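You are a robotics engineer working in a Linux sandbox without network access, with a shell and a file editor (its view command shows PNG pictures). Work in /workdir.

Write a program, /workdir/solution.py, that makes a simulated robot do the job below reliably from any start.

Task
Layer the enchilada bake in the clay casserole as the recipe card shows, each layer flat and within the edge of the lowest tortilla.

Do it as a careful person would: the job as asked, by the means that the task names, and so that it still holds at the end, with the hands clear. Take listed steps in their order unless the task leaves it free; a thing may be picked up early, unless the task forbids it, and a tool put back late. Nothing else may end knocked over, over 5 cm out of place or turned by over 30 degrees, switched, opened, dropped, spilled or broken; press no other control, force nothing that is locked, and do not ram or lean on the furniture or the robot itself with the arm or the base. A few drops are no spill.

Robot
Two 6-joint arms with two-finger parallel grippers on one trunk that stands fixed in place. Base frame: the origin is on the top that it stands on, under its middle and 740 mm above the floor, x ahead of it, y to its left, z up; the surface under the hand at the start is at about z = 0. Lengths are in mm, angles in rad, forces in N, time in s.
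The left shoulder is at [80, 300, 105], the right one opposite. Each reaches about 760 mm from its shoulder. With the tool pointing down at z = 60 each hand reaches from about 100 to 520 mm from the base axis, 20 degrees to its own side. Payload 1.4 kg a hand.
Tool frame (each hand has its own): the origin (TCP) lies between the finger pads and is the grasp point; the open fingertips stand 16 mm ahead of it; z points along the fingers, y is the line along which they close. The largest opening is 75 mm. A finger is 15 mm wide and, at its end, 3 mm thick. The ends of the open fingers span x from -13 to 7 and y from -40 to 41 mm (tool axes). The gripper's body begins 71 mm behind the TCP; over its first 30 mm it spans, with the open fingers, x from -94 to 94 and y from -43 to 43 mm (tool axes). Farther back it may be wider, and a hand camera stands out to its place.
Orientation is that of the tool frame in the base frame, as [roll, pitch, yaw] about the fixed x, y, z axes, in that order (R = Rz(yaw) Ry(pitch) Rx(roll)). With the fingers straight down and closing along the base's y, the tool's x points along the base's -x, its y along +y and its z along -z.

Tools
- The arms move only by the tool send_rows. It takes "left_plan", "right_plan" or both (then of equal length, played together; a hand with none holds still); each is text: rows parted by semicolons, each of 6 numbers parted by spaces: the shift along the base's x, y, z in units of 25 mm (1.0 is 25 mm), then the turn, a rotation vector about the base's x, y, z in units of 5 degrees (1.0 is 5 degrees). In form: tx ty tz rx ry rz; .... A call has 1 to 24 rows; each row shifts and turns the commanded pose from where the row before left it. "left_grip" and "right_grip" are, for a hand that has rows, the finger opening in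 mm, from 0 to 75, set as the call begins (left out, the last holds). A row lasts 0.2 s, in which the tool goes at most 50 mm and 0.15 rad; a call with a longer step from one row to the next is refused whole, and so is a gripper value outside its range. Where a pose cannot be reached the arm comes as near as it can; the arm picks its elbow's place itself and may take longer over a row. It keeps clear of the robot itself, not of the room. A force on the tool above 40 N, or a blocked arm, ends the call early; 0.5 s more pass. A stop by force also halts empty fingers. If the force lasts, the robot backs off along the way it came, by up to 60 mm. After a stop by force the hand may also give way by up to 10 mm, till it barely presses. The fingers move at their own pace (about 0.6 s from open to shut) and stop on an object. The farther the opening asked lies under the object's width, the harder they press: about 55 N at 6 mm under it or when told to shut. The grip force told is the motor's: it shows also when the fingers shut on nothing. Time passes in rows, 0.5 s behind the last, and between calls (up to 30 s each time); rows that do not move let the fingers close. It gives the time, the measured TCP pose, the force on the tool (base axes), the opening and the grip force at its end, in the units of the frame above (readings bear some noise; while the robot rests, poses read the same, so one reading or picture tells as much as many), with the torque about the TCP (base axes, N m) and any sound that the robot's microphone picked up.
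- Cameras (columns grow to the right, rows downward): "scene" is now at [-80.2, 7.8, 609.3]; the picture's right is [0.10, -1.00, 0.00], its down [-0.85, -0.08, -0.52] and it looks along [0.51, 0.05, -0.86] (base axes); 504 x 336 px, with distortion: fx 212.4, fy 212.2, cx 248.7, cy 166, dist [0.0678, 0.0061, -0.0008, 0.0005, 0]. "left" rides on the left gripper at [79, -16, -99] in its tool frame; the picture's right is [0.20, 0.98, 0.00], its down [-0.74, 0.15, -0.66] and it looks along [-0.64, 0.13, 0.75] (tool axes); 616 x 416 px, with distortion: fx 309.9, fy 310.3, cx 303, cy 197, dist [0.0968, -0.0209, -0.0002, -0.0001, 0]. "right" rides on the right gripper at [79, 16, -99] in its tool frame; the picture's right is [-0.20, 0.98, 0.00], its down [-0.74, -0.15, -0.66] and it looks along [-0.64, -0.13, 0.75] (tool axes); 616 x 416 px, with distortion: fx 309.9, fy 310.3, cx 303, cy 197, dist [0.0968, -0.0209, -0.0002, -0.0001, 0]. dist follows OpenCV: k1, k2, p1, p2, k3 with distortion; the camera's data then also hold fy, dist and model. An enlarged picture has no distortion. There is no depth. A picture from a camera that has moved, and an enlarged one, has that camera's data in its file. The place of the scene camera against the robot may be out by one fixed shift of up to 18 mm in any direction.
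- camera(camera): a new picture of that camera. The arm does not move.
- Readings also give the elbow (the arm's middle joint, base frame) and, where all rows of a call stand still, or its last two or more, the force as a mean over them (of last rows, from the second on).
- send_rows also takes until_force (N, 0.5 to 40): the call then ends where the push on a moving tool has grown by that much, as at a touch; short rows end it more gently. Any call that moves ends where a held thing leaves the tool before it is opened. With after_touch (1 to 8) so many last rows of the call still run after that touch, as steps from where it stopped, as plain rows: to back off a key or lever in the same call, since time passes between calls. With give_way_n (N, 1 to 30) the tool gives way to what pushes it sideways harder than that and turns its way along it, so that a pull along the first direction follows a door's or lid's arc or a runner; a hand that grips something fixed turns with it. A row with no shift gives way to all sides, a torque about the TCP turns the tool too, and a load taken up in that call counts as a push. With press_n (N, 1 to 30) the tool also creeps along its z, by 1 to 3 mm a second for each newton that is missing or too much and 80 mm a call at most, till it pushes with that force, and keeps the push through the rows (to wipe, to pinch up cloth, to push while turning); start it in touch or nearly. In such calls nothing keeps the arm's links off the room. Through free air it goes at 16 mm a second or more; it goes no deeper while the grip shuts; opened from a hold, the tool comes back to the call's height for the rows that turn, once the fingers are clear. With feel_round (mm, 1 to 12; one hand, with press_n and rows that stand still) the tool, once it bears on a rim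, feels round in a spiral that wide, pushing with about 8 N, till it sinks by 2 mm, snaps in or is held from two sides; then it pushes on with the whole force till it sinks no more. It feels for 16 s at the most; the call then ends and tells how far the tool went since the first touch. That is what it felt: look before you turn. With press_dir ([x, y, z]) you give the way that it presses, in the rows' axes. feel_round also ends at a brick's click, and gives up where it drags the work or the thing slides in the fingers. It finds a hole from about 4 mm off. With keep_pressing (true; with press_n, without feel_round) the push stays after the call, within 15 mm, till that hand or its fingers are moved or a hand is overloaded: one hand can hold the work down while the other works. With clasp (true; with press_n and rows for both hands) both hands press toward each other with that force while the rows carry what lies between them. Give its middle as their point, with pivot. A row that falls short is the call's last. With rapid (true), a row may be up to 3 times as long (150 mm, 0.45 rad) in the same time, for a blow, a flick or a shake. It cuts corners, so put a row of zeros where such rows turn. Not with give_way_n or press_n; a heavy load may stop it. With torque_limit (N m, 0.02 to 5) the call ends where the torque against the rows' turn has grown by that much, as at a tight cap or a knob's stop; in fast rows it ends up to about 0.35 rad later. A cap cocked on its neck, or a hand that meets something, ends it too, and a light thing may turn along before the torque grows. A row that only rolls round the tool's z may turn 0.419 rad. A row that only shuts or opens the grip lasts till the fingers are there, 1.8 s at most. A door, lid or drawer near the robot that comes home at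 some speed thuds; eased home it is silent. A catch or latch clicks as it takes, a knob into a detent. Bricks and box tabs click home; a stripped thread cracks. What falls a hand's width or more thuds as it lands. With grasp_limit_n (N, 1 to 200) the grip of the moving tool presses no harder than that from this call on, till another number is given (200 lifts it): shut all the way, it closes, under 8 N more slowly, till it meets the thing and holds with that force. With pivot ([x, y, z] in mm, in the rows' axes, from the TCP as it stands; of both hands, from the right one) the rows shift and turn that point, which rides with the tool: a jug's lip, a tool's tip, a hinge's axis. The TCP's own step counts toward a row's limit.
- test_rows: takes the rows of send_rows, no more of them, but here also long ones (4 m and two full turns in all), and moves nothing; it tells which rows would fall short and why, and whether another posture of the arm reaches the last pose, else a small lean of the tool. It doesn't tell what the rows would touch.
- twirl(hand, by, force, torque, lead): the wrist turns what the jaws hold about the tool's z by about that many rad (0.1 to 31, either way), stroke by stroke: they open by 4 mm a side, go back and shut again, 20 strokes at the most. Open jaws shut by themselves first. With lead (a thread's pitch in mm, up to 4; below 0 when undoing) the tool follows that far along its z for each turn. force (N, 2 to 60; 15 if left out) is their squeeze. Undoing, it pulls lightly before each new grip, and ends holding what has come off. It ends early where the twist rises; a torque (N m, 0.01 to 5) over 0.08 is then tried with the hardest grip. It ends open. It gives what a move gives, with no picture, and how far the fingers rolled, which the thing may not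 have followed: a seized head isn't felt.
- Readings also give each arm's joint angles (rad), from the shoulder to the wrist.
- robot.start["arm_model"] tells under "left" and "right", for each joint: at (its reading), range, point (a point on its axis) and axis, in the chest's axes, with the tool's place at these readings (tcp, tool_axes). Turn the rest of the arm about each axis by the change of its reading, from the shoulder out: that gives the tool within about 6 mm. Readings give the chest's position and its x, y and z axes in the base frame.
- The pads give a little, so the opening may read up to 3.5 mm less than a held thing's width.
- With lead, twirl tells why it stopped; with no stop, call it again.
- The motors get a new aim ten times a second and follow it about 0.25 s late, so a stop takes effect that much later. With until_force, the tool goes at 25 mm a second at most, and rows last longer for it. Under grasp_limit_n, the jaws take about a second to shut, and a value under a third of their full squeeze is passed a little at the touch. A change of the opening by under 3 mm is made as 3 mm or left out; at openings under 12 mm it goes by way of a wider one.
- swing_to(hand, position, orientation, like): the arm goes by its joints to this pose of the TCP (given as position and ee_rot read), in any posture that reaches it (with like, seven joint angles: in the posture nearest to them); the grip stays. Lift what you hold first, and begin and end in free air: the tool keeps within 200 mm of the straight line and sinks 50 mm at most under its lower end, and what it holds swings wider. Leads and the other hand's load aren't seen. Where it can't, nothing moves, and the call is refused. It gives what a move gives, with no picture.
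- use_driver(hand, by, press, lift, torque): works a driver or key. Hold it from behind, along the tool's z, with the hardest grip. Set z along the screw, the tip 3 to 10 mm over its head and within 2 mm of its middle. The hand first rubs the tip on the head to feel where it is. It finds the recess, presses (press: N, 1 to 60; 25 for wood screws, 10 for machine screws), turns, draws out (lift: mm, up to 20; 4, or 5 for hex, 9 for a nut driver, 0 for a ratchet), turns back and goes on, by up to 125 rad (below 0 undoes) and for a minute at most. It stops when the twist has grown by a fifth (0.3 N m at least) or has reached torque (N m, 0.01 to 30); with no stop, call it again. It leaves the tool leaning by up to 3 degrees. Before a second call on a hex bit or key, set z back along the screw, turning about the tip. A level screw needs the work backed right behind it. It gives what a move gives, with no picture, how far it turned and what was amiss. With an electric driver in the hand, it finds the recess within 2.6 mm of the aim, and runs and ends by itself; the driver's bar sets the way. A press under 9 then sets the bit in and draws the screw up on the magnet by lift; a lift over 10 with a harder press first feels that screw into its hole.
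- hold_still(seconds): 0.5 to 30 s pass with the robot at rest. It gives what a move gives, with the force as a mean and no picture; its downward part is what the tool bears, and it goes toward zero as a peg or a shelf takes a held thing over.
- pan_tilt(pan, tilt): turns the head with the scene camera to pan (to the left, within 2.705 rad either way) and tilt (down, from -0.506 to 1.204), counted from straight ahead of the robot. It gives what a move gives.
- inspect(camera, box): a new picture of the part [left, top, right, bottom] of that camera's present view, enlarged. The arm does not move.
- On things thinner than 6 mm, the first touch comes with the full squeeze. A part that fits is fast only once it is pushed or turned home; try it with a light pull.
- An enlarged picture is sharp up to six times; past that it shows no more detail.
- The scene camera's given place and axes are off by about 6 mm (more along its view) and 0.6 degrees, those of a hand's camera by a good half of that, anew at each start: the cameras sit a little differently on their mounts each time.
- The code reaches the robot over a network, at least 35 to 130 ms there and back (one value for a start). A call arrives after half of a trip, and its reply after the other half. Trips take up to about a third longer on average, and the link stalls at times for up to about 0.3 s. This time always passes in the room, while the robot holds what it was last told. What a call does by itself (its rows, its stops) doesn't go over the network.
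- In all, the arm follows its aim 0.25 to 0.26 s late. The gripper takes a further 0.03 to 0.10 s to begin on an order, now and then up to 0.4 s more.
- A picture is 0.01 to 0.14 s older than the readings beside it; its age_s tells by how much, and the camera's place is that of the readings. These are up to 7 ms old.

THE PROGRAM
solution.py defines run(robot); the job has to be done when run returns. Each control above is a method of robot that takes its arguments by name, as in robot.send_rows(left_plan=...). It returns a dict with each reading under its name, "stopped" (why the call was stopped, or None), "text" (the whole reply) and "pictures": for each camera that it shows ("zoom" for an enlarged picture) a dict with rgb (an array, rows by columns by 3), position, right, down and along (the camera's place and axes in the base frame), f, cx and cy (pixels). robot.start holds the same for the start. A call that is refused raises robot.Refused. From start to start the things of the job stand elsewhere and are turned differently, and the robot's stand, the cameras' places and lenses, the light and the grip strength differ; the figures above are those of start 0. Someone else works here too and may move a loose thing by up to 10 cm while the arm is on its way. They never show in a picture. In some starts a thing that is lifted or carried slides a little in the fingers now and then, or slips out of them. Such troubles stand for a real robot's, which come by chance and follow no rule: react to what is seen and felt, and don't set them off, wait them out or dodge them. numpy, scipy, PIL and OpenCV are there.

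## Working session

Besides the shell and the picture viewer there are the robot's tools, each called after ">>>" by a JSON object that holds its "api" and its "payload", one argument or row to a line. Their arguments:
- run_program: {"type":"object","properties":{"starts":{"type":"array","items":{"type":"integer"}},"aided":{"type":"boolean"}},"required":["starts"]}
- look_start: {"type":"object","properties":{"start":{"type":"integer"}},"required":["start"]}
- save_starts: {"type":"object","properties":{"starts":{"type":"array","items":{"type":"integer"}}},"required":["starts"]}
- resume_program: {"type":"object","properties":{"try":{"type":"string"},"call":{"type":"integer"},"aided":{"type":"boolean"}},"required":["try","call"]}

Start 0 reads:
time: 0.0
left_position: [397.4, 295.0, 107.8]
left_ee_rot: [-3.131, -0.014, -3.138]
left_wrist_force: [-0.4, -0.1, -0.4]
left_ft_torque: [-0.01, -0.02, -0.01]
left_gripper_width: 75.1
left_gripper_force: 0.1
left_joint angles: [0.009, 0.44, 0.0, 1.356, 1.36, 1.56, 0.01]
left_elbow: [193.0, 298.8, 343.9]
right_position: [396.9, -295.1, 119.2]
right_ee_rot: [3.134, -0.033, 3.14]
right_wrist_force: [0.6, 0.4, 0.5]
right_ft_torque: [0.03, -0.02, 0.02]
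right_gripper_width: 75.1
right_gripper_force: 0.1
right_joint angles: [0.009, 0.461, 0.0, 1.286, 1.429, 1.564, 0.01]
right_elbow: [197.0, -298.9, 342.0]
chest position: [0.1, -0.1, 105.2]
chest axes: [[1.0, 0.0, 0.0], [0.0, 1.0, 0.0], [0.0, 0.0, 1.0]]
head pan, tilt: [0.098, 1.028]
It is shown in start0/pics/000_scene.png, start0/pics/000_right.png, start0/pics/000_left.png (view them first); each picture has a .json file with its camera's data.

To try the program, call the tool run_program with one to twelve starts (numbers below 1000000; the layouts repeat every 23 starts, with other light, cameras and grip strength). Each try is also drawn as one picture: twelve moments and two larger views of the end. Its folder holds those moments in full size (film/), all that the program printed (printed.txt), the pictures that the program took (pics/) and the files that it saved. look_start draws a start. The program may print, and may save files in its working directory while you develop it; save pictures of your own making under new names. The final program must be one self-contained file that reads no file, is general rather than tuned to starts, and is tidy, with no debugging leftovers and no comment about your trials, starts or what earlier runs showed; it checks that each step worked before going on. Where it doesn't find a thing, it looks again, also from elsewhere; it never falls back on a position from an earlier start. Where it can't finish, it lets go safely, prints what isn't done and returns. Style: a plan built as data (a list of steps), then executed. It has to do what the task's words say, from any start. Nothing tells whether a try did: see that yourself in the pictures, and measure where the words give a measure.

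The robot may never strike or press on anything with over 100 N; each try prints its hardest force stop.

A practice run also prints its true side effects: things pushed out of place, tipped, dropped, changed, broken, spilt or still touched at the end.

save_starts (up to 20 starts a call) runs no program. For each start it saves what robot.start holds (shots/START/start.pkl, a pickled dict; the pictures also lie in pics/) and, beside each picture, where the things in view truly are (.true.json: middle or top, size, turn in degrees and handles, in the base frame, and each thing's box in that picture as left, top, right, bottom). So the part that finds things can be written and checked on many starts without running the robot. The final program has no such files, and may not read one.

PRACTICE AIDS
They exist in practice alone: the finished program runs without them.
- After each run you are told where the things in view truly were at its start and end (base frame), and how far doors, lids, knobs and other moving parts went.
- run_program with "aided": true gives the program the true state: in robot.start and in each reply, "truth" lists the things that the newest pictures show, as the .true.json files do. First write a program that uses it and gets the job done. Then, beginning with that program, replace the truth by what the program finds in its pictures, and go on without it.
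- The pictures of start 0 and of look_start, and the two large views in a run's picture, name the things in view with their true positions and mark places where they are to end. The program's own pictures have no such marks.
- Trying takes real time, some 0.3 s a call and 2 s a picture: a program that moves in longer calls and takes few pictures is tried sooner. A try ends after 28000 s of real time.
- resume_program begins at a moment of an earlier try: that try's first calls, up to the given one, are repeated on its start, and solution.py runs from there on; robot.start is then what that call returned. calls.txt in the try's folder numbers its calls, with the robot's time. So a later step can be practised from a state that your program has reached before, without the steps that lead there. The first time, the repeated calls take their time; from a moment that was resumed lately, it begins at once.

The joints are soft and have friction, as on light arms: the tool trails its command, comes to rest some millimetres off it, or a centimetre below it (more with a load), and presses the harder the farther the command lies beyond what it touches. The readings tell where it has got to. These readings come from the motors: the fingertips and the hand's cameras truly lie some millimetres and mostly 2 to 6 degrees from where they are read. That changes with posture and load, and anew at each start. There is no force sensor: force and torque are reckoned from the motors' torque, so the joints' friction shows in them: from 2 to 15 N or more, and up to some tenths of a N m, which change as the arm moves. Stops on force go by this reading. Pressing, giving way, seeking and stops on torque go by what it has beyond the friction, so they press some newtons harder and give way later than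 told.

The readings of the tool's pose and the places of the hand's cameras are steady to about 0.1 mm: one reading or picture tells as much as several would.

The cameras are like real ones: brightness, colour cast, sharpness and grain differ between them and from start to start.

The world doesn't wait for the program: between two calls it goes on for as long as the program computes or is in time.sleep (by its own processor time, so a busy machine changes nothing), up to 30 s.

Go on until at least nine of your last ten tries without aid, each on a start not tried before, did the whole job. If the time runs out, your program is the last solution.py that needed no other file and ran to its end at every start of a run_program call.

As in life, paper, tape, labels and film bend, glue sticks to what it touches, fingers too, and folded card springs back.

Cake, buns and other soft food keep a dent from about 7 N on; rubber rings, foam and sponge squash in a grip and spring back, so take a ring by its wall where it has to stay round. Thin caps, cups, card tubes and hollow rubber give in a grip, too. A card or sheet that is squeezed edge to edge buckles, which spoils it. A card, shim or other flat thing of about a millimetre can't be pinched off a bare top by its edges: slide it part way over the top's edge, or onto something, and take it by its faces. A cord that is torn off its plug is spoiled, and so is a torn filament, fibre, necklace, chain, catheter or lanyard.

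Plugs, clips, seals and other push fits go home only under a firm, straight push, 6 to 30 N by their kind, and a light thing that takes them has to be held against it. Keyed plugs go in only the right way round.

```bash
cd /workdir; ls -laR . | head -50; cat start0/pics/*.json; nproc; free -g; python3 -V; pip list 2>/dev/null
```

```text
.:
total 16
drwxr-xr-x  4 agent agent 4096 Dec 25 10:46 .
drwxr-xr-x 22 root  root  4096 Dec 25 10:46 ..
drwxr-xr-x  2 agent agent 4096 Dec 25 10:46 pics
drwxr-xr-x  3 agent agent 4096 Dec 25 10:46 start0

./pics:
total 8
drwxr-xr-x 2 agent agent 4096 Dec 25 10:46 .
drwxr-xr-x 4 agent agent 4096 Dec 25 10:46 ..

./start0:
total 12
drwxr-xr-x 3 agent agent 4096 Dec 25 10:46 .
drwxr-xr-x 4 agent agent 4096 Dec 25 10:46 ..
drwxr-xr-x 2 agent agent 4096 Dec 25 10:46 pics

./start0/pics:
total 876
drwxr-xr-x 2 agent agent   4096 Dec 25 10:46 .
drwxr-xr-x 3 agent agent   4096 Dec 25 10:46 ..
-rw-r--r-- 1 agent agent    274 Jan  1  1970 000_left.json
-rw-r--r-- 1 agent agent 313620 Jan  1  1970 000_left.png
-rw-r--r-- 1 agent agent    276 Jan  1  1970 000_right.json
-rw-r--r-- 1 agent agent 298483 Jan  1  1970 000_right.png
-rw-r--r-- 1 agent agent    270 Jan  1  1970 000_scene.json
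-rw-r--r-- 1 agent agent 261467 Jan  1  1970 000_scene.png
{"position": [320.5, 277.8, 209.1], "right": [-0.2053, 0.9787, -0.007], "down": [0.7479, 0.1615, 0.6439], "along": [0.6312, 0.127, -0.7651], "f": 309.9, "cx": 303.0, "cy": 197.0, "fy": 310.3, "dist": [0.0968, -0.0209, -0.0002, -0.0001, 0], "model": "radial", "age_s": 0.035}{"position": [321.1, -280.3, 219.9], "right": [0.2043, 0.9789, 0.0004], "down": [0.7606, -0.1591, 0.6294], "along": [0.6162, -0.1282, -0.777], "f": 309.9, "cx": 303.0, "cy": 197.0, "fy": 310.3, "dist": [0.0968, -0.0209, -0.0002, -0.0001, 0], "model": "radial", "age_s": 0.024}{"position": [-80.2, 7.8, 609.3], "right": [0.0971, -0.9953, 0.0], "down": [-0.8524, -0.0832, -0.5162], "along": [0.5137, 0.0501, -0.8565], "f": 212.4, "cx": 248.7, "cy": 166.0, "fy": 212.2, "dist": [0.0678, 0.0061, -0.0008, 0.0005, 0], "model": "radial", "age_s": 0.03}2
               total        used        free      shared  buff/cache   available
Mem:               3           0           3           0           0           3
Swap:              0           0           0
Python 3.13.15
```

View /workdir/start0/pics/000_scene.png

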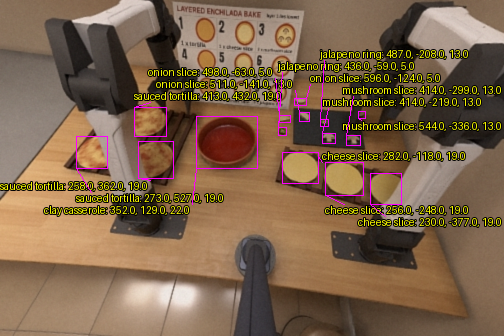

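View /workdir/start0/pics/000_left.png

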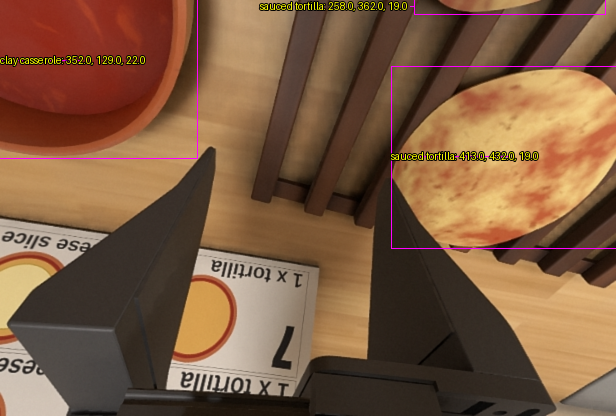

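View /workdir/start0/pics/000_right.png

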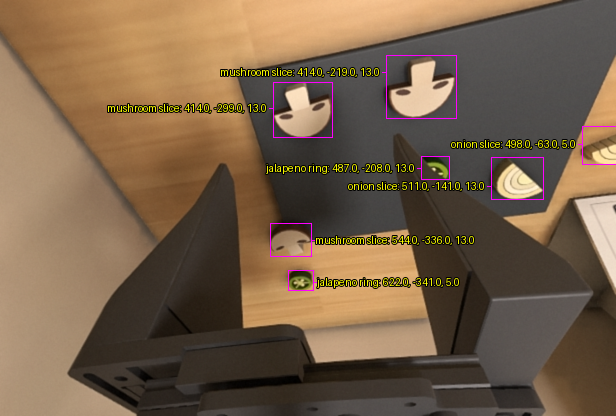

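>>> {"api": "save_starts", "payload": {
  "starts": [0,1,2,3,4,5,6,7,8,9,10,11,12,13,14,15,16,17,18,19]
}}

```text
shots/0: start.pkl, pics/000_scene.true.json, pics/000_right.true.json, pics/000_left.true.json
shots/1: start.pkl, pics/000_scene.true.json, pics/000_right.true.json, pics/000_left.true.json
shots/2: start.pkl, pics/000_scene.true.json, pics/000_right.true.json, pics/000_left.true.json
shots/3: start.pkl, pics/000_scene.true.json, pics/000_right.true.json, pics/000_left.true.json
shots/4: start.pkl, pics/000_scene.true.json, pics/000_right.true.json, pics/000_left.true.json
shots/5: start.pkl, pics/000_scene.true.json, pics/000_right.true.json, pics/000_left.true.json
shots/6: start.pkl, pics/000_scene.true.json, pics/000_right.true.json, pics/000_left.true.json
shots/7: start.pkl, pics/000_scene.true.json, pics/000_right.true.json, pics/000_left.true.json
shots/8: start.pkl, pics/000_scene.true.json, pics/000_right.true.json, pics/000_left.true.json
shots/9: start.pkl, pics/000_scene.true.json, pics/000_right.true.json, pics/000_left.true.json
shots/10: start.pkl, pics/000_scene.true.json, pics/000_right.true.json, pics/000_left.true.json
shots/11: start.pkl, pics/000_scene.true.json, pics/000_right.true.json, pics/000_left.true.json
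shots/12: start.pkl, pics/000_scene.true.json, pics/000_right.true.json, pics/000_left.true.json
shots/13: start.pkl, pics/000_scene.true.json, pics/000_right.true.json, pics/000_left.true.json
shots/14: start.pkl, pics/000_scene.true.json, pics/000_right.true.json, pics/000_left.true.json
shots/15: start.pkl, pics/000_scene.true.json, pics/000_right.true.json, pics/000_left.true.json
shots/16: start.pkl, pics/000_scene.true.json, pics/000_right.true.json, pics/000_left.true.json
shots/17: start.pkl, pics/000_scene.true.json, pics/000_right.true.json, pics/000_left.true.json
shots/18: start.pkl, pics/000_scene.true.json, pics/000_right.true.json, pics/000_left.true.json
shots/19: start.pkl, pics/000_scene.true.json, pics/000_right.true.json, pics/000_left.true.json
```

>>> {"api": "look_start", "payload": {
  "start": 1
}}

```text
time: 0.0
left_position: [397.6, 295.7, 113.3]
left_ee_rot: [-3.134, -0.014, -3.138]
left_wrist_force: [0.2, 0.1, 0.6]
left_ft_torque: [0.0, 0.02, 0.02]
left_gripper_width: 75.0
left_gripper_force: 0.1
left_joint angles: [0.007, 0.442, 0.0, 1.332, 1.382, 1.564, 0.01]
left_elbow: [192.8, 299.2, 344.0]
right_position: [397.4, -295.6, 119.3]
right_ee_rot: [3.135, -0.028, 3.138]
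right_wrist_force: [0.3, 0.1, -0.4]
right_ft_torque: [0.02, -0.02, -0.01]
right_gripper_width: 75.0
right_gripper_force: 0.1
right_joint angles: [0.007, 0.459, 0.0, 1.288, 1.424, 1.564, 0.01]
right_elbow: [197.0, -298.9, 342.0]
chest position: [-0.0, 0.1, 105.0]
chest axes: [[1.0, 0.0, 0.0], [0.0, 1.0, 0.0], [0.0, 0.0, 1.0]]
pictures: runs/002_start1/pics/000_scene.png, runs/002_start1/pics/000_right.png, runs/002_start1/pics/000_left.png
```

```bash
cd /workdir; ls shots/0 shots/0/pics; for c in scene left right; do cat shots/0/pics/000_$c.true.json; echo; done; python3 -c "
import pickle
d=pickle.load(open('shots/0/start.pkl','rb'))
for k,v in d.items():
    if k=='pictures':
        for c,p in v.items(): print(c,{a:(b.shape if hasattr(b,'shape') and b.ndim==3 else b) for a,b in p.items()})
    else: print(k,':',v)
"; python3 -c "
import cv2,scipy,numpy,PIL;print(cv2.__version__,scipy.__version__,numpy.__version__,PIL.__version__)"; python3 -c "import matplotlib"; python3 -c "import sklearn"; python3 -c "import torch"; which gcc g++
```

```text
shots/0:
pics
start.pkl

shots/0/pics:
000_left.json
000_left.png
000_left.true.json
000_right.json
000_right.png
000_right.true.json
000_scene.json
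000_scene.png
000_scene.true.json
{"time_s": 0.0, "things": [{"name": "sauced tortilla", "centre": [258.0, 362.0, 19.0], "corners": [[193.0, 380.0, 19.0], [240.0, 294.0, 19.0], [329.0, 356.0, 19.0], [258.0, 432.0, 19.0]], "top_z": 19.0, "own_corners": [[303.0, 310.0, 18.0], [311.0, 406.0, 19.0], [214.0, 415.0, 19.0], [206.0, 317.0, 19.0]], "lies_open": 1.0, "box": [138, 141, 173, 178]}, {"name": "sauced tortilla", "centre": [273.0, 527.0, 19.0], "corners": [[213.0, 492.0, 18.0], [291.0, 462.0, 19.0], [338.0, 553.0, 19.0], [242.0, 591.0, 19.0]], "top_z": 19.0, "own_corners": [[338.0, 505.0, 19.0], [295.0, 592.0, 19.0], [207.0, 550.0, 19.0], [250.0, 461.0, 19.0]], "lies_open": 1.0, "box": [76, 136, 107, 168]}, {"name": "sauced tortilla", "centre": [413.0, 432.0, 19.0], "corners": [[352.0, 404.0, 19.0], [436.0, 366.0, 19.0], [477.0, 462.0, 19.0], [377.0, 492.0, 19.0]], "top_z": 19.0, "own_corners": [[481.0, 447.0, 19.0], [399.0, 499.0, 19.0], [347.0, 418.0, 19.0], [428.0, 364.0, 19.0]], "lies_open": 1.0, "box": [134, 107, 166, 136]}, {"name": "cheese slice", "centre": [282.0, -118.0, 19.0], "corners": [[231.0, -95.0, 19.0], [264.0, -172.0, 19.0], [338.0, -130.0, 19.0], [286.0, -62.0, 19.0]], "top_z": 19.0, "own_corners": [[313.0, -165.0, 19.0], [328.0, -87.0, 19.0], [251.0, -72.0, 19.0], [235.0, -150.0, 19.0]], "lies_open": 1.0, "box": [282, 152, 318, 183]}, {"name": "cheese slice", "centre": [256.0, -248.0, 19.0], "corners": [[201.0, -260.0, 19.0], [255.0, -304.0, 19.0], [313.0, -242.0, 19.0], [243.0, -192.0, 19.0]], "top_z": 19.0, "own_corners": [[303.0, -278.0, 19.0], [285.0, -201.0, 19.0], [208.0, -218.0, 19.0], [225.0, -296.0, 19.0]], "lies_open": 1.0, "box": [325, 162, 363, 195]}, {"name": "cheese slice", "centre": [230.0, -377.0, 19.0], "corners": [[175.0, -378.0, 19.0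], [230.0, -434.0, 19.0], [287.0, -377.0, 19.0], [221.0, -322.0, 19.0]], "top_z": 19.0, "own_corners": [[286.0, -385.0, 19.0], [238.0, -323.0, 19.0], [175.0, -369.0, 19.0], [221.0, -433.0, 19.0]], "lies_open": 1.0, "box": [370, 173, 401, 204]}, {"name": "mushroom slice", "centre": [544.0, -336.0, 13.0], "size": [39.0, 36.0, 10.0], "yaw": 103.0, "tilt": 0, "foot_top_z": [8.0, 18.0], "box": [358, 111, 365, 118]}, {"name": "mushroom slice", "centre": [414.0, -219.0, 13.0], "size": [39.0, 36.0, 10.0], "yaw": -90.0, "tilt": 0, "foot_top_z": [8.0, 18.0], "box": [322, 133, 335, 143]}, {"name": "mushroom slice", "centre": [414.0, -299.0, 13.0], "size": [39.0, 36.0, 10.0], "yaw": -83.0, "tilt": 0, "foot_top_z": [8.0, 18.0], "box": [346, 135, 360, 145]}, {"name": "onion slice", "centre": [511.0, -141.0, 13.0], "size": [45.0, 22.0, 10.0], "yaw": -139.0, "tilt": 0, "foot_top_z": [8.0, 18.0], "box": [299, 112, 309, 121]}, {"name": "onion slice", "centre": [596.0, -124.0, 5.0], "size": [45.0, 22.0, 10.0], "yaw": 88.0, "tilt": 0, "foot_top_z": [0.0, 10.0], "box": [294, 98, 306, 105]}, {"name": "onion slice", "centre": [498.0, -63.0, 5.0], "size": [45.0, 22.0, 10.0], "yaw": -70.0, "tilt": 0, "foot_top_z": [0.0, 10.0], "box": [279, 115, 290, 122]}, {"name": "jalapeno ring", "centre": [436.0, -59.0, 5.0], "size": [28.0, 28.0, 10.0], "yaw": 172.0, "tilt": 0, "foot_top_z": [0.0, 10.0], "box": [278, 127, 286, 135]}, {"name": "jalapeno ring", "centre": [622.0, -341.0, 5.0], "size": [28.0, 28.0, 10.0], "yaw": 172.0, "tilt": 0, "foot_top_z": [0.0, 10.0]}, {"name": "jalapeno ring", "centre": [487.0, -208.0, 13.0], "size": [28.0, 28.0, 10.0], "yaw": -179.0, "tilt": 0, "foot_top_z": [8.0, 18.0], "box": [320, 119, 328, 126]}, {"name": "clay casserole", "centre": [352.0, 129.0, 22.0], "size": [200.0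, 200.0, 43.0], "yaw": -96.0, "tilt": 0, "foot_top_z": [0.0, 43.0], "box": [196, 116, 257, 168]}]}
{"time_s": 0.0, "things": [{"name": "sauced tortilla", "centre": [258.0, 362.0, 19.0], "corners": [[193.0, 380.0, 19.0], [240.0, 294.0, 19.0], [329.0, 356.0, 19.0], [258.0, 432.0, 19.0]], "top_z": 19.0, "own_corners": [[303.0, 310.0, 18.0], [311.0, 406.0, 19.0], [214.0, 415.0, 19.0], [206.0, 317.0, 19.0]], "lies_open": 1.0, "box": [414, -33, 605, 14]}, {"name": "sauced tortilla", "centre": [273.0, 527.0, 19.0], "corners": [[213.0, 492.0, 18.0], [291.0, 462.0, 19.0], [338.0, 553.0, 19.0], [242.0, 591.0, 19.0]], "top_z": 19.0, "own_corners": [[338.0, 505.0, 19.0], [295.0, 592.0, 19.0], [207.0, 550.0, 19.0], [250.0, 461.0, 19.0]], "lies_open": 1.0}, {"name": "sauced tortilla", "centre": [413.0, 432.0, 19.0], "corners": [[352.0, 404.0, 19.0], [436.0, 366.0, 19.0], [477.0, 462.0, 19.0], [377.0, 492.0, 19.0]], "top_z": 19.0, "own_corners": [[481.0, 447.0, 19.0], [399.0, 499.0, 19.0], [347.0, 418.0, 19.0], [428.0, 364.0, 19.0]], "lies_open": 1.0, "box": [391, 66, 628, 248]}, {"name": "cheese slice", "centre": [282.0, -118.0, 19.0], "corners": [[231.0, -95.0, 19.0], [264.0, -172.0, 19.0], [338.0, -130.0, 19.0], [286.0, -62.0, 19.0]], "top_z": 19.0, "own_corners": [[313.0, -165.0, 19.0], [328.0, -87.0, 19.0], [251.0, -72.0, 19.0], [235.0, -150.0, 19.0]], "lies_open": 1.0}, {"name": "cheese slice", "centre": [256.0, -248.0, 19.0], "corners": [[201.0, -260.0, 19.0], [255.0, -304.0, 19.0], [313.0, -242.0, 19.0], [243.0, -192.0, 19.0]], "top_z": 19.0, "own_corners": [[303.0, -278.0, 19.0], [285.0, -201.0, 19.0], [208.0, -218.0, 19.0], [225.0, -296.0, 19.0]], "lies_open": 1.0}, {"name": "cheese slice", "centre": [230.0, -377.0, 19.0], "corners": [[175.0, -378.0, 19.0], [230.0, -434.0, 19.0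], [287.0, -377.0, 19.0], [221.0, -322.0, 19.0]], "top_z": 19.0, "own_corners": [[286.0, -385.0, 19.0], [238.0, -323.0, 19.0], [175.0, -369.0, 19.0], [221.0, -433.0, 19.0]], "lies_open": 1.0}, {"name": "mushroom slice", "centre": [544.0, -336.0, 13.0], "size": [39.0, 36.0, 10.0], "yaw": 103.0, "tilt": 0, "foot_top_z": [8.0, 18.0]}, {"name": "mushroom slice", "centre": [414.0, -219.0, 13.0], "size": [39.0, 36.0, 10.0], "yaw": -90.0, "tilt": 0, "foot_top_z": [8.0, 18.0]}, {"name": "mushroom slice", "centre": [414.0, -299.0, 13.0], "size": [39.0, 36.0, 10.0], "yaw": -83.0, "tilt": 0, "foot_top_z": [8.0, 18.0]}, {"name": "onion slice", "centre": [511.0, -141.0, 13.0], "size": [45.0, 22.0, 10.0], "yaw": -139.0, "tilt": 0, "foot_top_z": [8.0, 18.0]}, {"name": "onion slice", "centre": [596.0, -124.0, 5.0], "size": [45.0, 22.0, 10.0], "yaw": 88.0, "tilt": 0, "foot_top_z": [0.0, 10.0]}, {"name": "onion slice", "centre": [498.0, -63.0, 5.0], "size": [45.0, 22.0, 10.0], "yaw": -70.0, "tilt": 0, "foot_top_z": [0.0, 10.0]}, {"name": "jalapeno ring", "centre": [436.0, -59.0, 5.0], "size": [28.0, 28.0, 10.0], "yaw": 172.0, "tilt": 0, "foot_top_z": [0.0, 10.0]}, {"name": "jalapeno ring", "centre": [622.0, -341.0, 5.0], "size": [28.0, 28.0, 10.0], "yaw": 172.0, "tilt": 0, "foot_top_z": [0.0, 10.0]}, {"name": "jalapeno ring", "centre": [487.0, -208.0, 13.0], "size": [28.0, 28.0, 10.0], "yaw": -179.0, "tilt": 0, "foot_top_z": [8.0, 18.0]}, {"name": "clay casserole", "centre": [352.0, 129.0, 22.0], "size": [200.0, 200.0, 43.0], "yaw": -96.0, "tilt": 0, "foot_top_z": [0.0, 43.0], "box": [-39, -35, 197, 158]}]}
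{"time_s": 0.0, "things": [{"name": "sauced tortilla", "centre": [258.0, 362.0, 19.0], "corners": [[193.0, 380.0, 19.0], [240.0, 294.0, 19.0], [329.0, 356.0, 19.0], [258.0, 432.0, 19.0]], "top_z": 19.0, "own_corners": [[303.0, 310.0, 18.0], [311.0, 406.0, 19.0], [214.0, 415.0, 19.0], [206.0, 317.0, 19.0]], "lies_open": 1.0}, {"name": "sauced tortilla", "centre": [273.0, 527.0, 19.0], "corners": [[213.0, 492.0, 18.0], [291.0, 462.0, 19.0], [338.0, 553.0, 19.0], [242.0, 591.0, 19.0]], "top_z": 19.0, "own_corners": [[338.0, 505.0, 19.0], [295.0, 592.0, 19.0], [207.0, 550.0, 19.0], [250.0, 461.0, 19.0]], "lies_open": 1.0}, {"name": "sauced tortilla", "centre": [413.0, 432.0, 19.0], "corners": [[352.0, 404.0, 19.0], [436.0, 366.0, 19.0], [477.0, 462.0, 19.0], [377.0, 492.0, 19.0]], "top_z": 19.0, "own_corners": [[481.0, 447.0, 19.0], [399.0, 499.0, 19.0], [347.0, 418.0, 19.0], [428.0, 364.0, 19.0]], "lies_open": 1.0}, {"name": "cheese slice", "centre": [282.0, -118.0, 19.0], "corners": [[231.0, -95.0, 19.0], [264.0, -172.0, 19.0], [338.0, -130.0, 19.0], [286.0, -62.0, 19.0]], "top_z": 19.0, "own_corners": [[313.0, -165.0, 19.0], [328.0, -87.0, 19.0], [251.0, -72.0, 19.0], [235.0, -150.0, 19.0]], "lies_open": 1.0}, {"name": "cheese slice", "centre": [256.0, -248.0, 19.0], "corners": [[201.0, -260.0, 19.0], [255.0, -304.0, 19.0], [313.0, -242.0, 19.0], [243.0, -192.0, 19.0]], "top_z": 19.0, "own_corners": [[303.0, -278.0, 19.0], [285.0, -201.0, 19.0], [208.0, -218.0, 19.0], [225.0, -296.0, 19.0]], "lies_open": 1.0}, {"name": "cheese slice", "centre": [230.0, -377.0, 19.0], "corners": [[175.0, -378.0, 19.0], [230.0, -434.0, 19.0], [287.0, -377.0, 19.0], [221.0, -322.0, 19.0]], "top_z": 19.0, "own_corners": [[286.0, -385.0, 19.0], [238.0, -323.0, 19.0], [175.0, -369.0, 19.0], [221.0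, -433.0, 19.0]], "lies_open": 1.0}, {"name": "mushroom slice", "centre": [544.0, -336.0, 13.0], "size": [39.0, 36.0, 10.0], "yaw": 103.0, "tilt": 0, "foot_top_z": [8.0, 18.0], "box": [270, 223, 311, 256]}, {"name": "mushroom slice", "centre": [414.0, -219.0, 13.0], "size": [39.0, 36.0, 10.0], "yaw": -90.0, "tilt": 0, "foot_top_z": [8.0, 18.0], "box": [386, 55, 456, 118]}, {"name": "mushroom slice", "centre": [414.0, -299.0, 13.0], "size": [39.0, 36.0, 10.0], "yaw": -83.0, "tilt": 0, "foot_top_z": [8.0, 18.0], "box": [273, 82, 332, 137]}, {"name": "onion slice", "centre": [511.0, -141.0, 13.0], "size": [45.0, 22.0, 10.0], "yaw": -139.0, "tilt": 0, "foot_top_z": [8.0, 18.0], "box": [491, 157, 543, 199]}, {"name": "onion slice", "centre": [596.0, -124.0, 5.0], "size": [45.0, 22.0, 10.0], "yaw": 88.0, "tilt": 0, "foot_top_z": [0.0, 10.0]}, {"name": "onion slice", "centre": [498.0, -63.0, 5.0], "size": [45.0, 22.0, 10.0], "yaw": -70.0, "tilt": 0, "foot_top_z": [0.0, 10.0], "box": [582, 126, 639, 164]}, {"name": "jalapeno ring", "centre": [436.0, -59.0, 5.0], "size": [28.0, 28.0, 10.0], "yaw": 172.0, "tilt": 0, "foot_top_z": [0.0, 10.0]}, {"name": "jalapeno ring", "centre": [622.0, -341.0, 5.0], "size": [28.0, 28.0, 10.0], "yaw": 172.0, "tilt": 0, "foot_top_z": [0.0, 10.0], "box": [288, 270, 313, 290]}, {"name": "jalapeno ring", "centre": [487.0, -208.0, 13.0], "size": [28.0, 28.0, 10.0], "yaw": -179.0, "tilt": 0, "foot_top_z": [8.0, 18.0], "box": [421, 156, 449, 179]}, {"name": "clay casserole", "centre": [352.0, 129.0, 22.0], "size": [200.0, 200.0, 43.0], "yaw": -96.0, "tilt": 0, "foot_top_z": [0.0, 43.0]}]}
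stopped : None
text : time: 0.0
left_position: [397.4, 295.0, 107.8]
left_ee_rot: [-3.131, -0.014, -3.138]
left_wrist_force: [-0.4, -0.1, -0.4]
left_ft_torque: [-0.01, -0.02, -0.01]
left_gripper_width: 75.1
left_gripper_force: 0.1
left_joint angles: [0.009, 0.44, 0.0, 1.356, 1.36, 1.56, 0.01]
left_elbow: [193.0, 298.8, 343.9]
right_position: [396.9, -295.1, 119.2]
right_ee_rot: [3.134, -0.033, 3.14]
right_wrist_force: [0.6, 0.4, 0.5]
right_ft_torque: [0.03, -0.02, 0.02]
right_gripper_width: 75.1
right_gripper_force: 0.1
right_joint angles: [0.009, 0.461, 0.0, 1.286, 1.429, 1.564, 0.01]
right_elbow: [197.0, -298.9, 342.0]
chest position: [0.1, -0.1, 105.2]
chest axes: [[1.0, 0.0, 0.0], [0.0, 1.0, 0.0], [0.0, 0.0, 1.0]]
head pan, tilt: [0.098, 1.028]
time : 0.0
left_position : [397.4, 295.0, 107.8]
left_ee_rot : [-3.131, -0.014, -3.138]
left_wrist_force : [-0.4, -0.1, -0.4]
left_ft_torque : [-0.01, -0.02, -0.01]
left_gripper_width : 75.1
left_gripper_force : 0.1
left_joint angles : [0.009, 0.44, 0.0, 1.356, 1.36, 1.56, 0.01]
left_elbow : [193.0, 298.8, 343.9]
right_position : [396.9, -295.1, 119.2]
right_ee_rot : [3.134, -0.033, 3.14]
right_wrist_force : [0.6, 0.4, 0.5]
right_ft_torque : [0.03, -0.02, 0.02]
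right_gripper_width : 75.1
right_gripper_force : 0.1
right_joint angles : [0.009, 0.461, 0.0, 1.286, 1.429, 1.564, 0.01]
right_elbow : [197.0, -298.9, 342.0]
chest position : [0.1, -0.1, 105.2]
chest axes : [[1.0, 0.0, 0.0], [0.0, 1.0, 0.0], [0.0, 0.0, 1.0]]
head pan, tilt : [0.098, 1.028]
scene {'position': array([-80.2,   7.8, 609.3]), 'right': array([ 0.0971, -0.9953,  0.    ]), 'down': array([-0.8524, -0.0832, -0.5162]), 'along': array([ 0.5137,  0.0501, -0.8565]), 'f': 212.4, 'cx': 248.7, 'cy': 166.0, 'fy': 212.2, 'dist': array([ 0.0678,  0.0061, -0.0008,  0.0005,  0.    ]), 'model': 'radial', 'age_s': 0.03, 'rgb': (336, 504, 3)}
right {'position': array([ 321.1, -280.3,  219.9]), 'right': array([2.043e-01, 9.789e-01, 4.000e-04]), 'down': array([ 0.7606, -0.1591,  0.6294]), 'along': array([ 0.6162, -0.1282, -0.777 ]), 'f': 309.9, 'cx': 303.0, 'cy': 197.0, 'fy': 310.3, 'dist': array([ 0.0968, -0.0209, -0.0002, -0.0001,  0.    ]), 'model': 'radial', 'age_s': 0.024, 'rgb': (416, 616, 3)}
left {'position': array([320.5, 277.8, 209.1]), 'right': array([-0.2053,  0.9787, -0.007 ]), 'down': array([0.7479, 0.1615, 0.6439]), 'along': array([ 0.6312,  0.127 , -0.7651]), 'f': 309.9, 'cx': 303.0, 'cy': 197.0, 'fy': 310.3, 'dist': array([ 0.0968, -0.0209, -0.0002, -0.0001,  0.    ]), 'model': 'radial', 'age_s': 0.035, 'rgb': (416, 616, 3)}
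arm_model : {'left': {'at': [0.0082, 0.44035, 0.0, 1.35612, 1.35909, 1.5605, 0.011], 'range': [[-2.58309, 3.01942], [-1.53589, 2.05949], [0.0, 0.0], [0.03491, 3.05433], [-1.53589, 1.53589], [0.03491, 3.10669], [-2.05949, 2.05949]], 'point': [[60.0, 300.0, -40.9], [80.0, 299.8, 0.0], [80.0, 299.8, 0.0], [192.5, 298.9, 238.8], [444.7, 296.8, 242.5], [483.2, 296.5, 167.9], [443.2, 296.5, 133.2]], 'axis': [[0.0, 0.0, -1.0], [0.0083, 1.0, 0.0], [0.0, 0.0, 0.0], [0.0083, 1.0, 0.0], [0.0083, 1.0, 0.0], [0.9999, -0.0083, -0.0141], [0.0142, 0.0102, 0.9998]], 'slides': [False, False, False, False, False, False, False], 'tcp': [397.3, 295.0, 2.8], 'tool_axes': [[-0.9999, -0.0028, 0.0142], [-0.0029, 0.9999, -0.0102], [-0.0142, -0.0102, -0.9998]]}, 'right': {'at': [0.00873, 0.46024, 0.0, 1.28543, 1.42942, 1.56312, 0.01012], 'range': [[-2.58309, 3.01942], [-1.53589, 2.05949], [0.0, 0.0], [0.03491, 3.05433], [-1.53589, 1.53589], [0.03491, 3.10669], [-2.05949, 2.05949]], 'point': [[60.0, -300.0, -40.9], [80.0, -299.8, 0.0], [80.0, -299.8, 0.0], [197.3, -298.8, 236.6], [449.0, -296.6, 253.0], [486.0, -296.2, 177.7], [445.3, -296.3, 143.7]], 'axis': [[0.0, 0.0, 1.0], [-0.0088, 1.0, 0.0], [0.0, 0.0, 0.0], [-0.0088, 1.0, 0.0], [-0.0088, 1.0, 0.0], [-0.9994, -0.0088, 0.0336], [-0.0336, 0.0075, -0.9994]], 'slides': [False, False, False, False, False, False, False], 'tcp': [396.9, -295.3, 14.3], 'tool_axes': [[-0.9994, 0.0013, 0.0337], [0.0015, 1.0, 0.0074], [-0.0336, 0.0075, -0.9994]]}}
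4.12.0 1.16.1 2.3.5 12.3.0Traceback (most recent call last):
  File "<string>", line 1, in <module>
    import matplotlib
ModuleNotFoundError: No module named 'matplotlib'
Traceback (most recent call last):
  File "<string>", line 1, in <module>
    import sklearn
ModuleNotFoundError: No module named 'sklearn'
Traceback (most recent call last):
  File "<string>", line 1, in <module>
    import torch
ModuleNotFoundError: No module named 'torch'
which: no gcc in (/usr/local/sbin:/usr/local/bin:/usr/sbin:/usr/bin:/sbin:/bin)
which: no g++ in (/usr/local/sbin:/usr/local/bin:/usr/sbin:/usr/bin:/sbin:/bin)
```

>>> {"api": "save_starts", "payload": {
  "starts": [20,21,22,23,24,25,26,27,28,29,30,31,32,33,34,35,36,37,38,39]
}}

```text
shots/20: start.pkl, pics/000_scene.true.json, pics/000_right.true.json, pics/000_left.true.json
shots/21: start.pkl, pics/000_scene.true.json, pics/000_right.true.json, pics/000_left.true.json
shots/22: start.pkl, pics/000_scene.true.json, pics/000_right.true.json, pics/000_left.true.json
shots/23: start.pkl, pics/000_scene.true.json, pics/000_right.true.json, pics/000_left.true.json
shots/24: start.pkl, pics/000_scene.true.json, pics/000_right.true.json, pics/000_left.true.json
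shots/25: start.pkl, pics/000_scene.true.json, pics/000_right.true.json, pics/000_left.true.json
shots/26: start.pkl, pics/000_scene.true.json, pics/000_right.true.json, pics/000_left.true.json
shots/27: start.pkl, pics/000_scene.true.json, pics/000_right.true.json, pics/000_left.true.json
shots/28: start.pkl, pics/000_scene.true.json, pics/000_right.true.json, pics/000_left.true.json
shots/29: start.pkl, pics/000_scene.true.json, pics/000_right.true.json, pics/000_left.true.json
shots/30: start.pkl, pics/000_scene.true.json, pics/000_right.true.json, pics/000_left.true.json
shots/31: start.pkl, pics/000_scene.true.json, pics/000_right.true.json, pics/000_left.true.json
shots/32: start.pkl, pics/000_scene.true.json, pics/000_right.true.json, pics/000_left.true.json
shots/33: start.pkl, pics/000_scene.true.json, pics/000_right.true.json, pics/000_left.true.json
shots/34: start.pkl, pics/000_scene.true.json, pics/000_right.true.json, pics/000_left.true.json
shots/35: start.pkl, pics/000_scene.true.json, pics/000_right.true.json, pics/000_left.true.json
shots/36: start.pkl, pics/000_scene.true.json, pics/000_right.true.json, pics/000_left.true.json
shots/37: start.pkl, pics/000_scene.true.json, pics/000_right.true.json, pics/000_left.true.json
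shots/38: start.pkl, pics/000_scene.true.json, pics/000_right.true.json, pics/000_left.true.json
shots/39: start.pkl, pics/000_scene.true.json, pics/000_right.true.json, pics/000_left.true.json
```

```bash
cd /workdir; mkdir -p tmp; cat > mont.py <<'E'
import cv2,sys,numpy as np
def mont(files,cols,out,scale=1.0,labels=None):
    ims=[cv2.imread(f) if isinstance(f,str) else f for f in files]
    ims=[cv2.resize(i,None,fx=scale,fy=scale,interpolation=cv2.INTER_CUBIC if scale>1 else cv2.INTER_AREA) for i in ims]
    h=max(i.shape[0] for i in ims);w=max(i.shape[1] for i in ims)
    rows=(len(ims)+cols-1)//cols
    M=np.zeros((rows*h,cols*w,3),np.uint8)
    for k,i in enumerate(ims):
        r,c=divmod(k,cols);M[r*h:r*h+i.shape[0],c*w:c*w+i.shape[1]]=i
        if labels: cv2.putText(M,str(labels[k]),(c*w+4,r*h+16),0,0.55,(255,255,0),2)
    cv2.imwrite(out,M)
if __name__=='__main__':
    out,cols,scale=sys.argv[1],int(sys.argv[2]),float(sys.argv[3])
    import os
    mont(sys.argv[4:],cols,out,scale,[os.path.basename(f)[:-4] for f in sys.argv[4:]])
E
python3 -c "
from mont import *
for k in range(2):
    r=list(range(12*k,12*k+12))
    mont([f'shots/{i}/pics/000_scene.png' for i in r],3,f'tmp/m{k}.png',1.2,r)
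"
```

```text
(no output)
```

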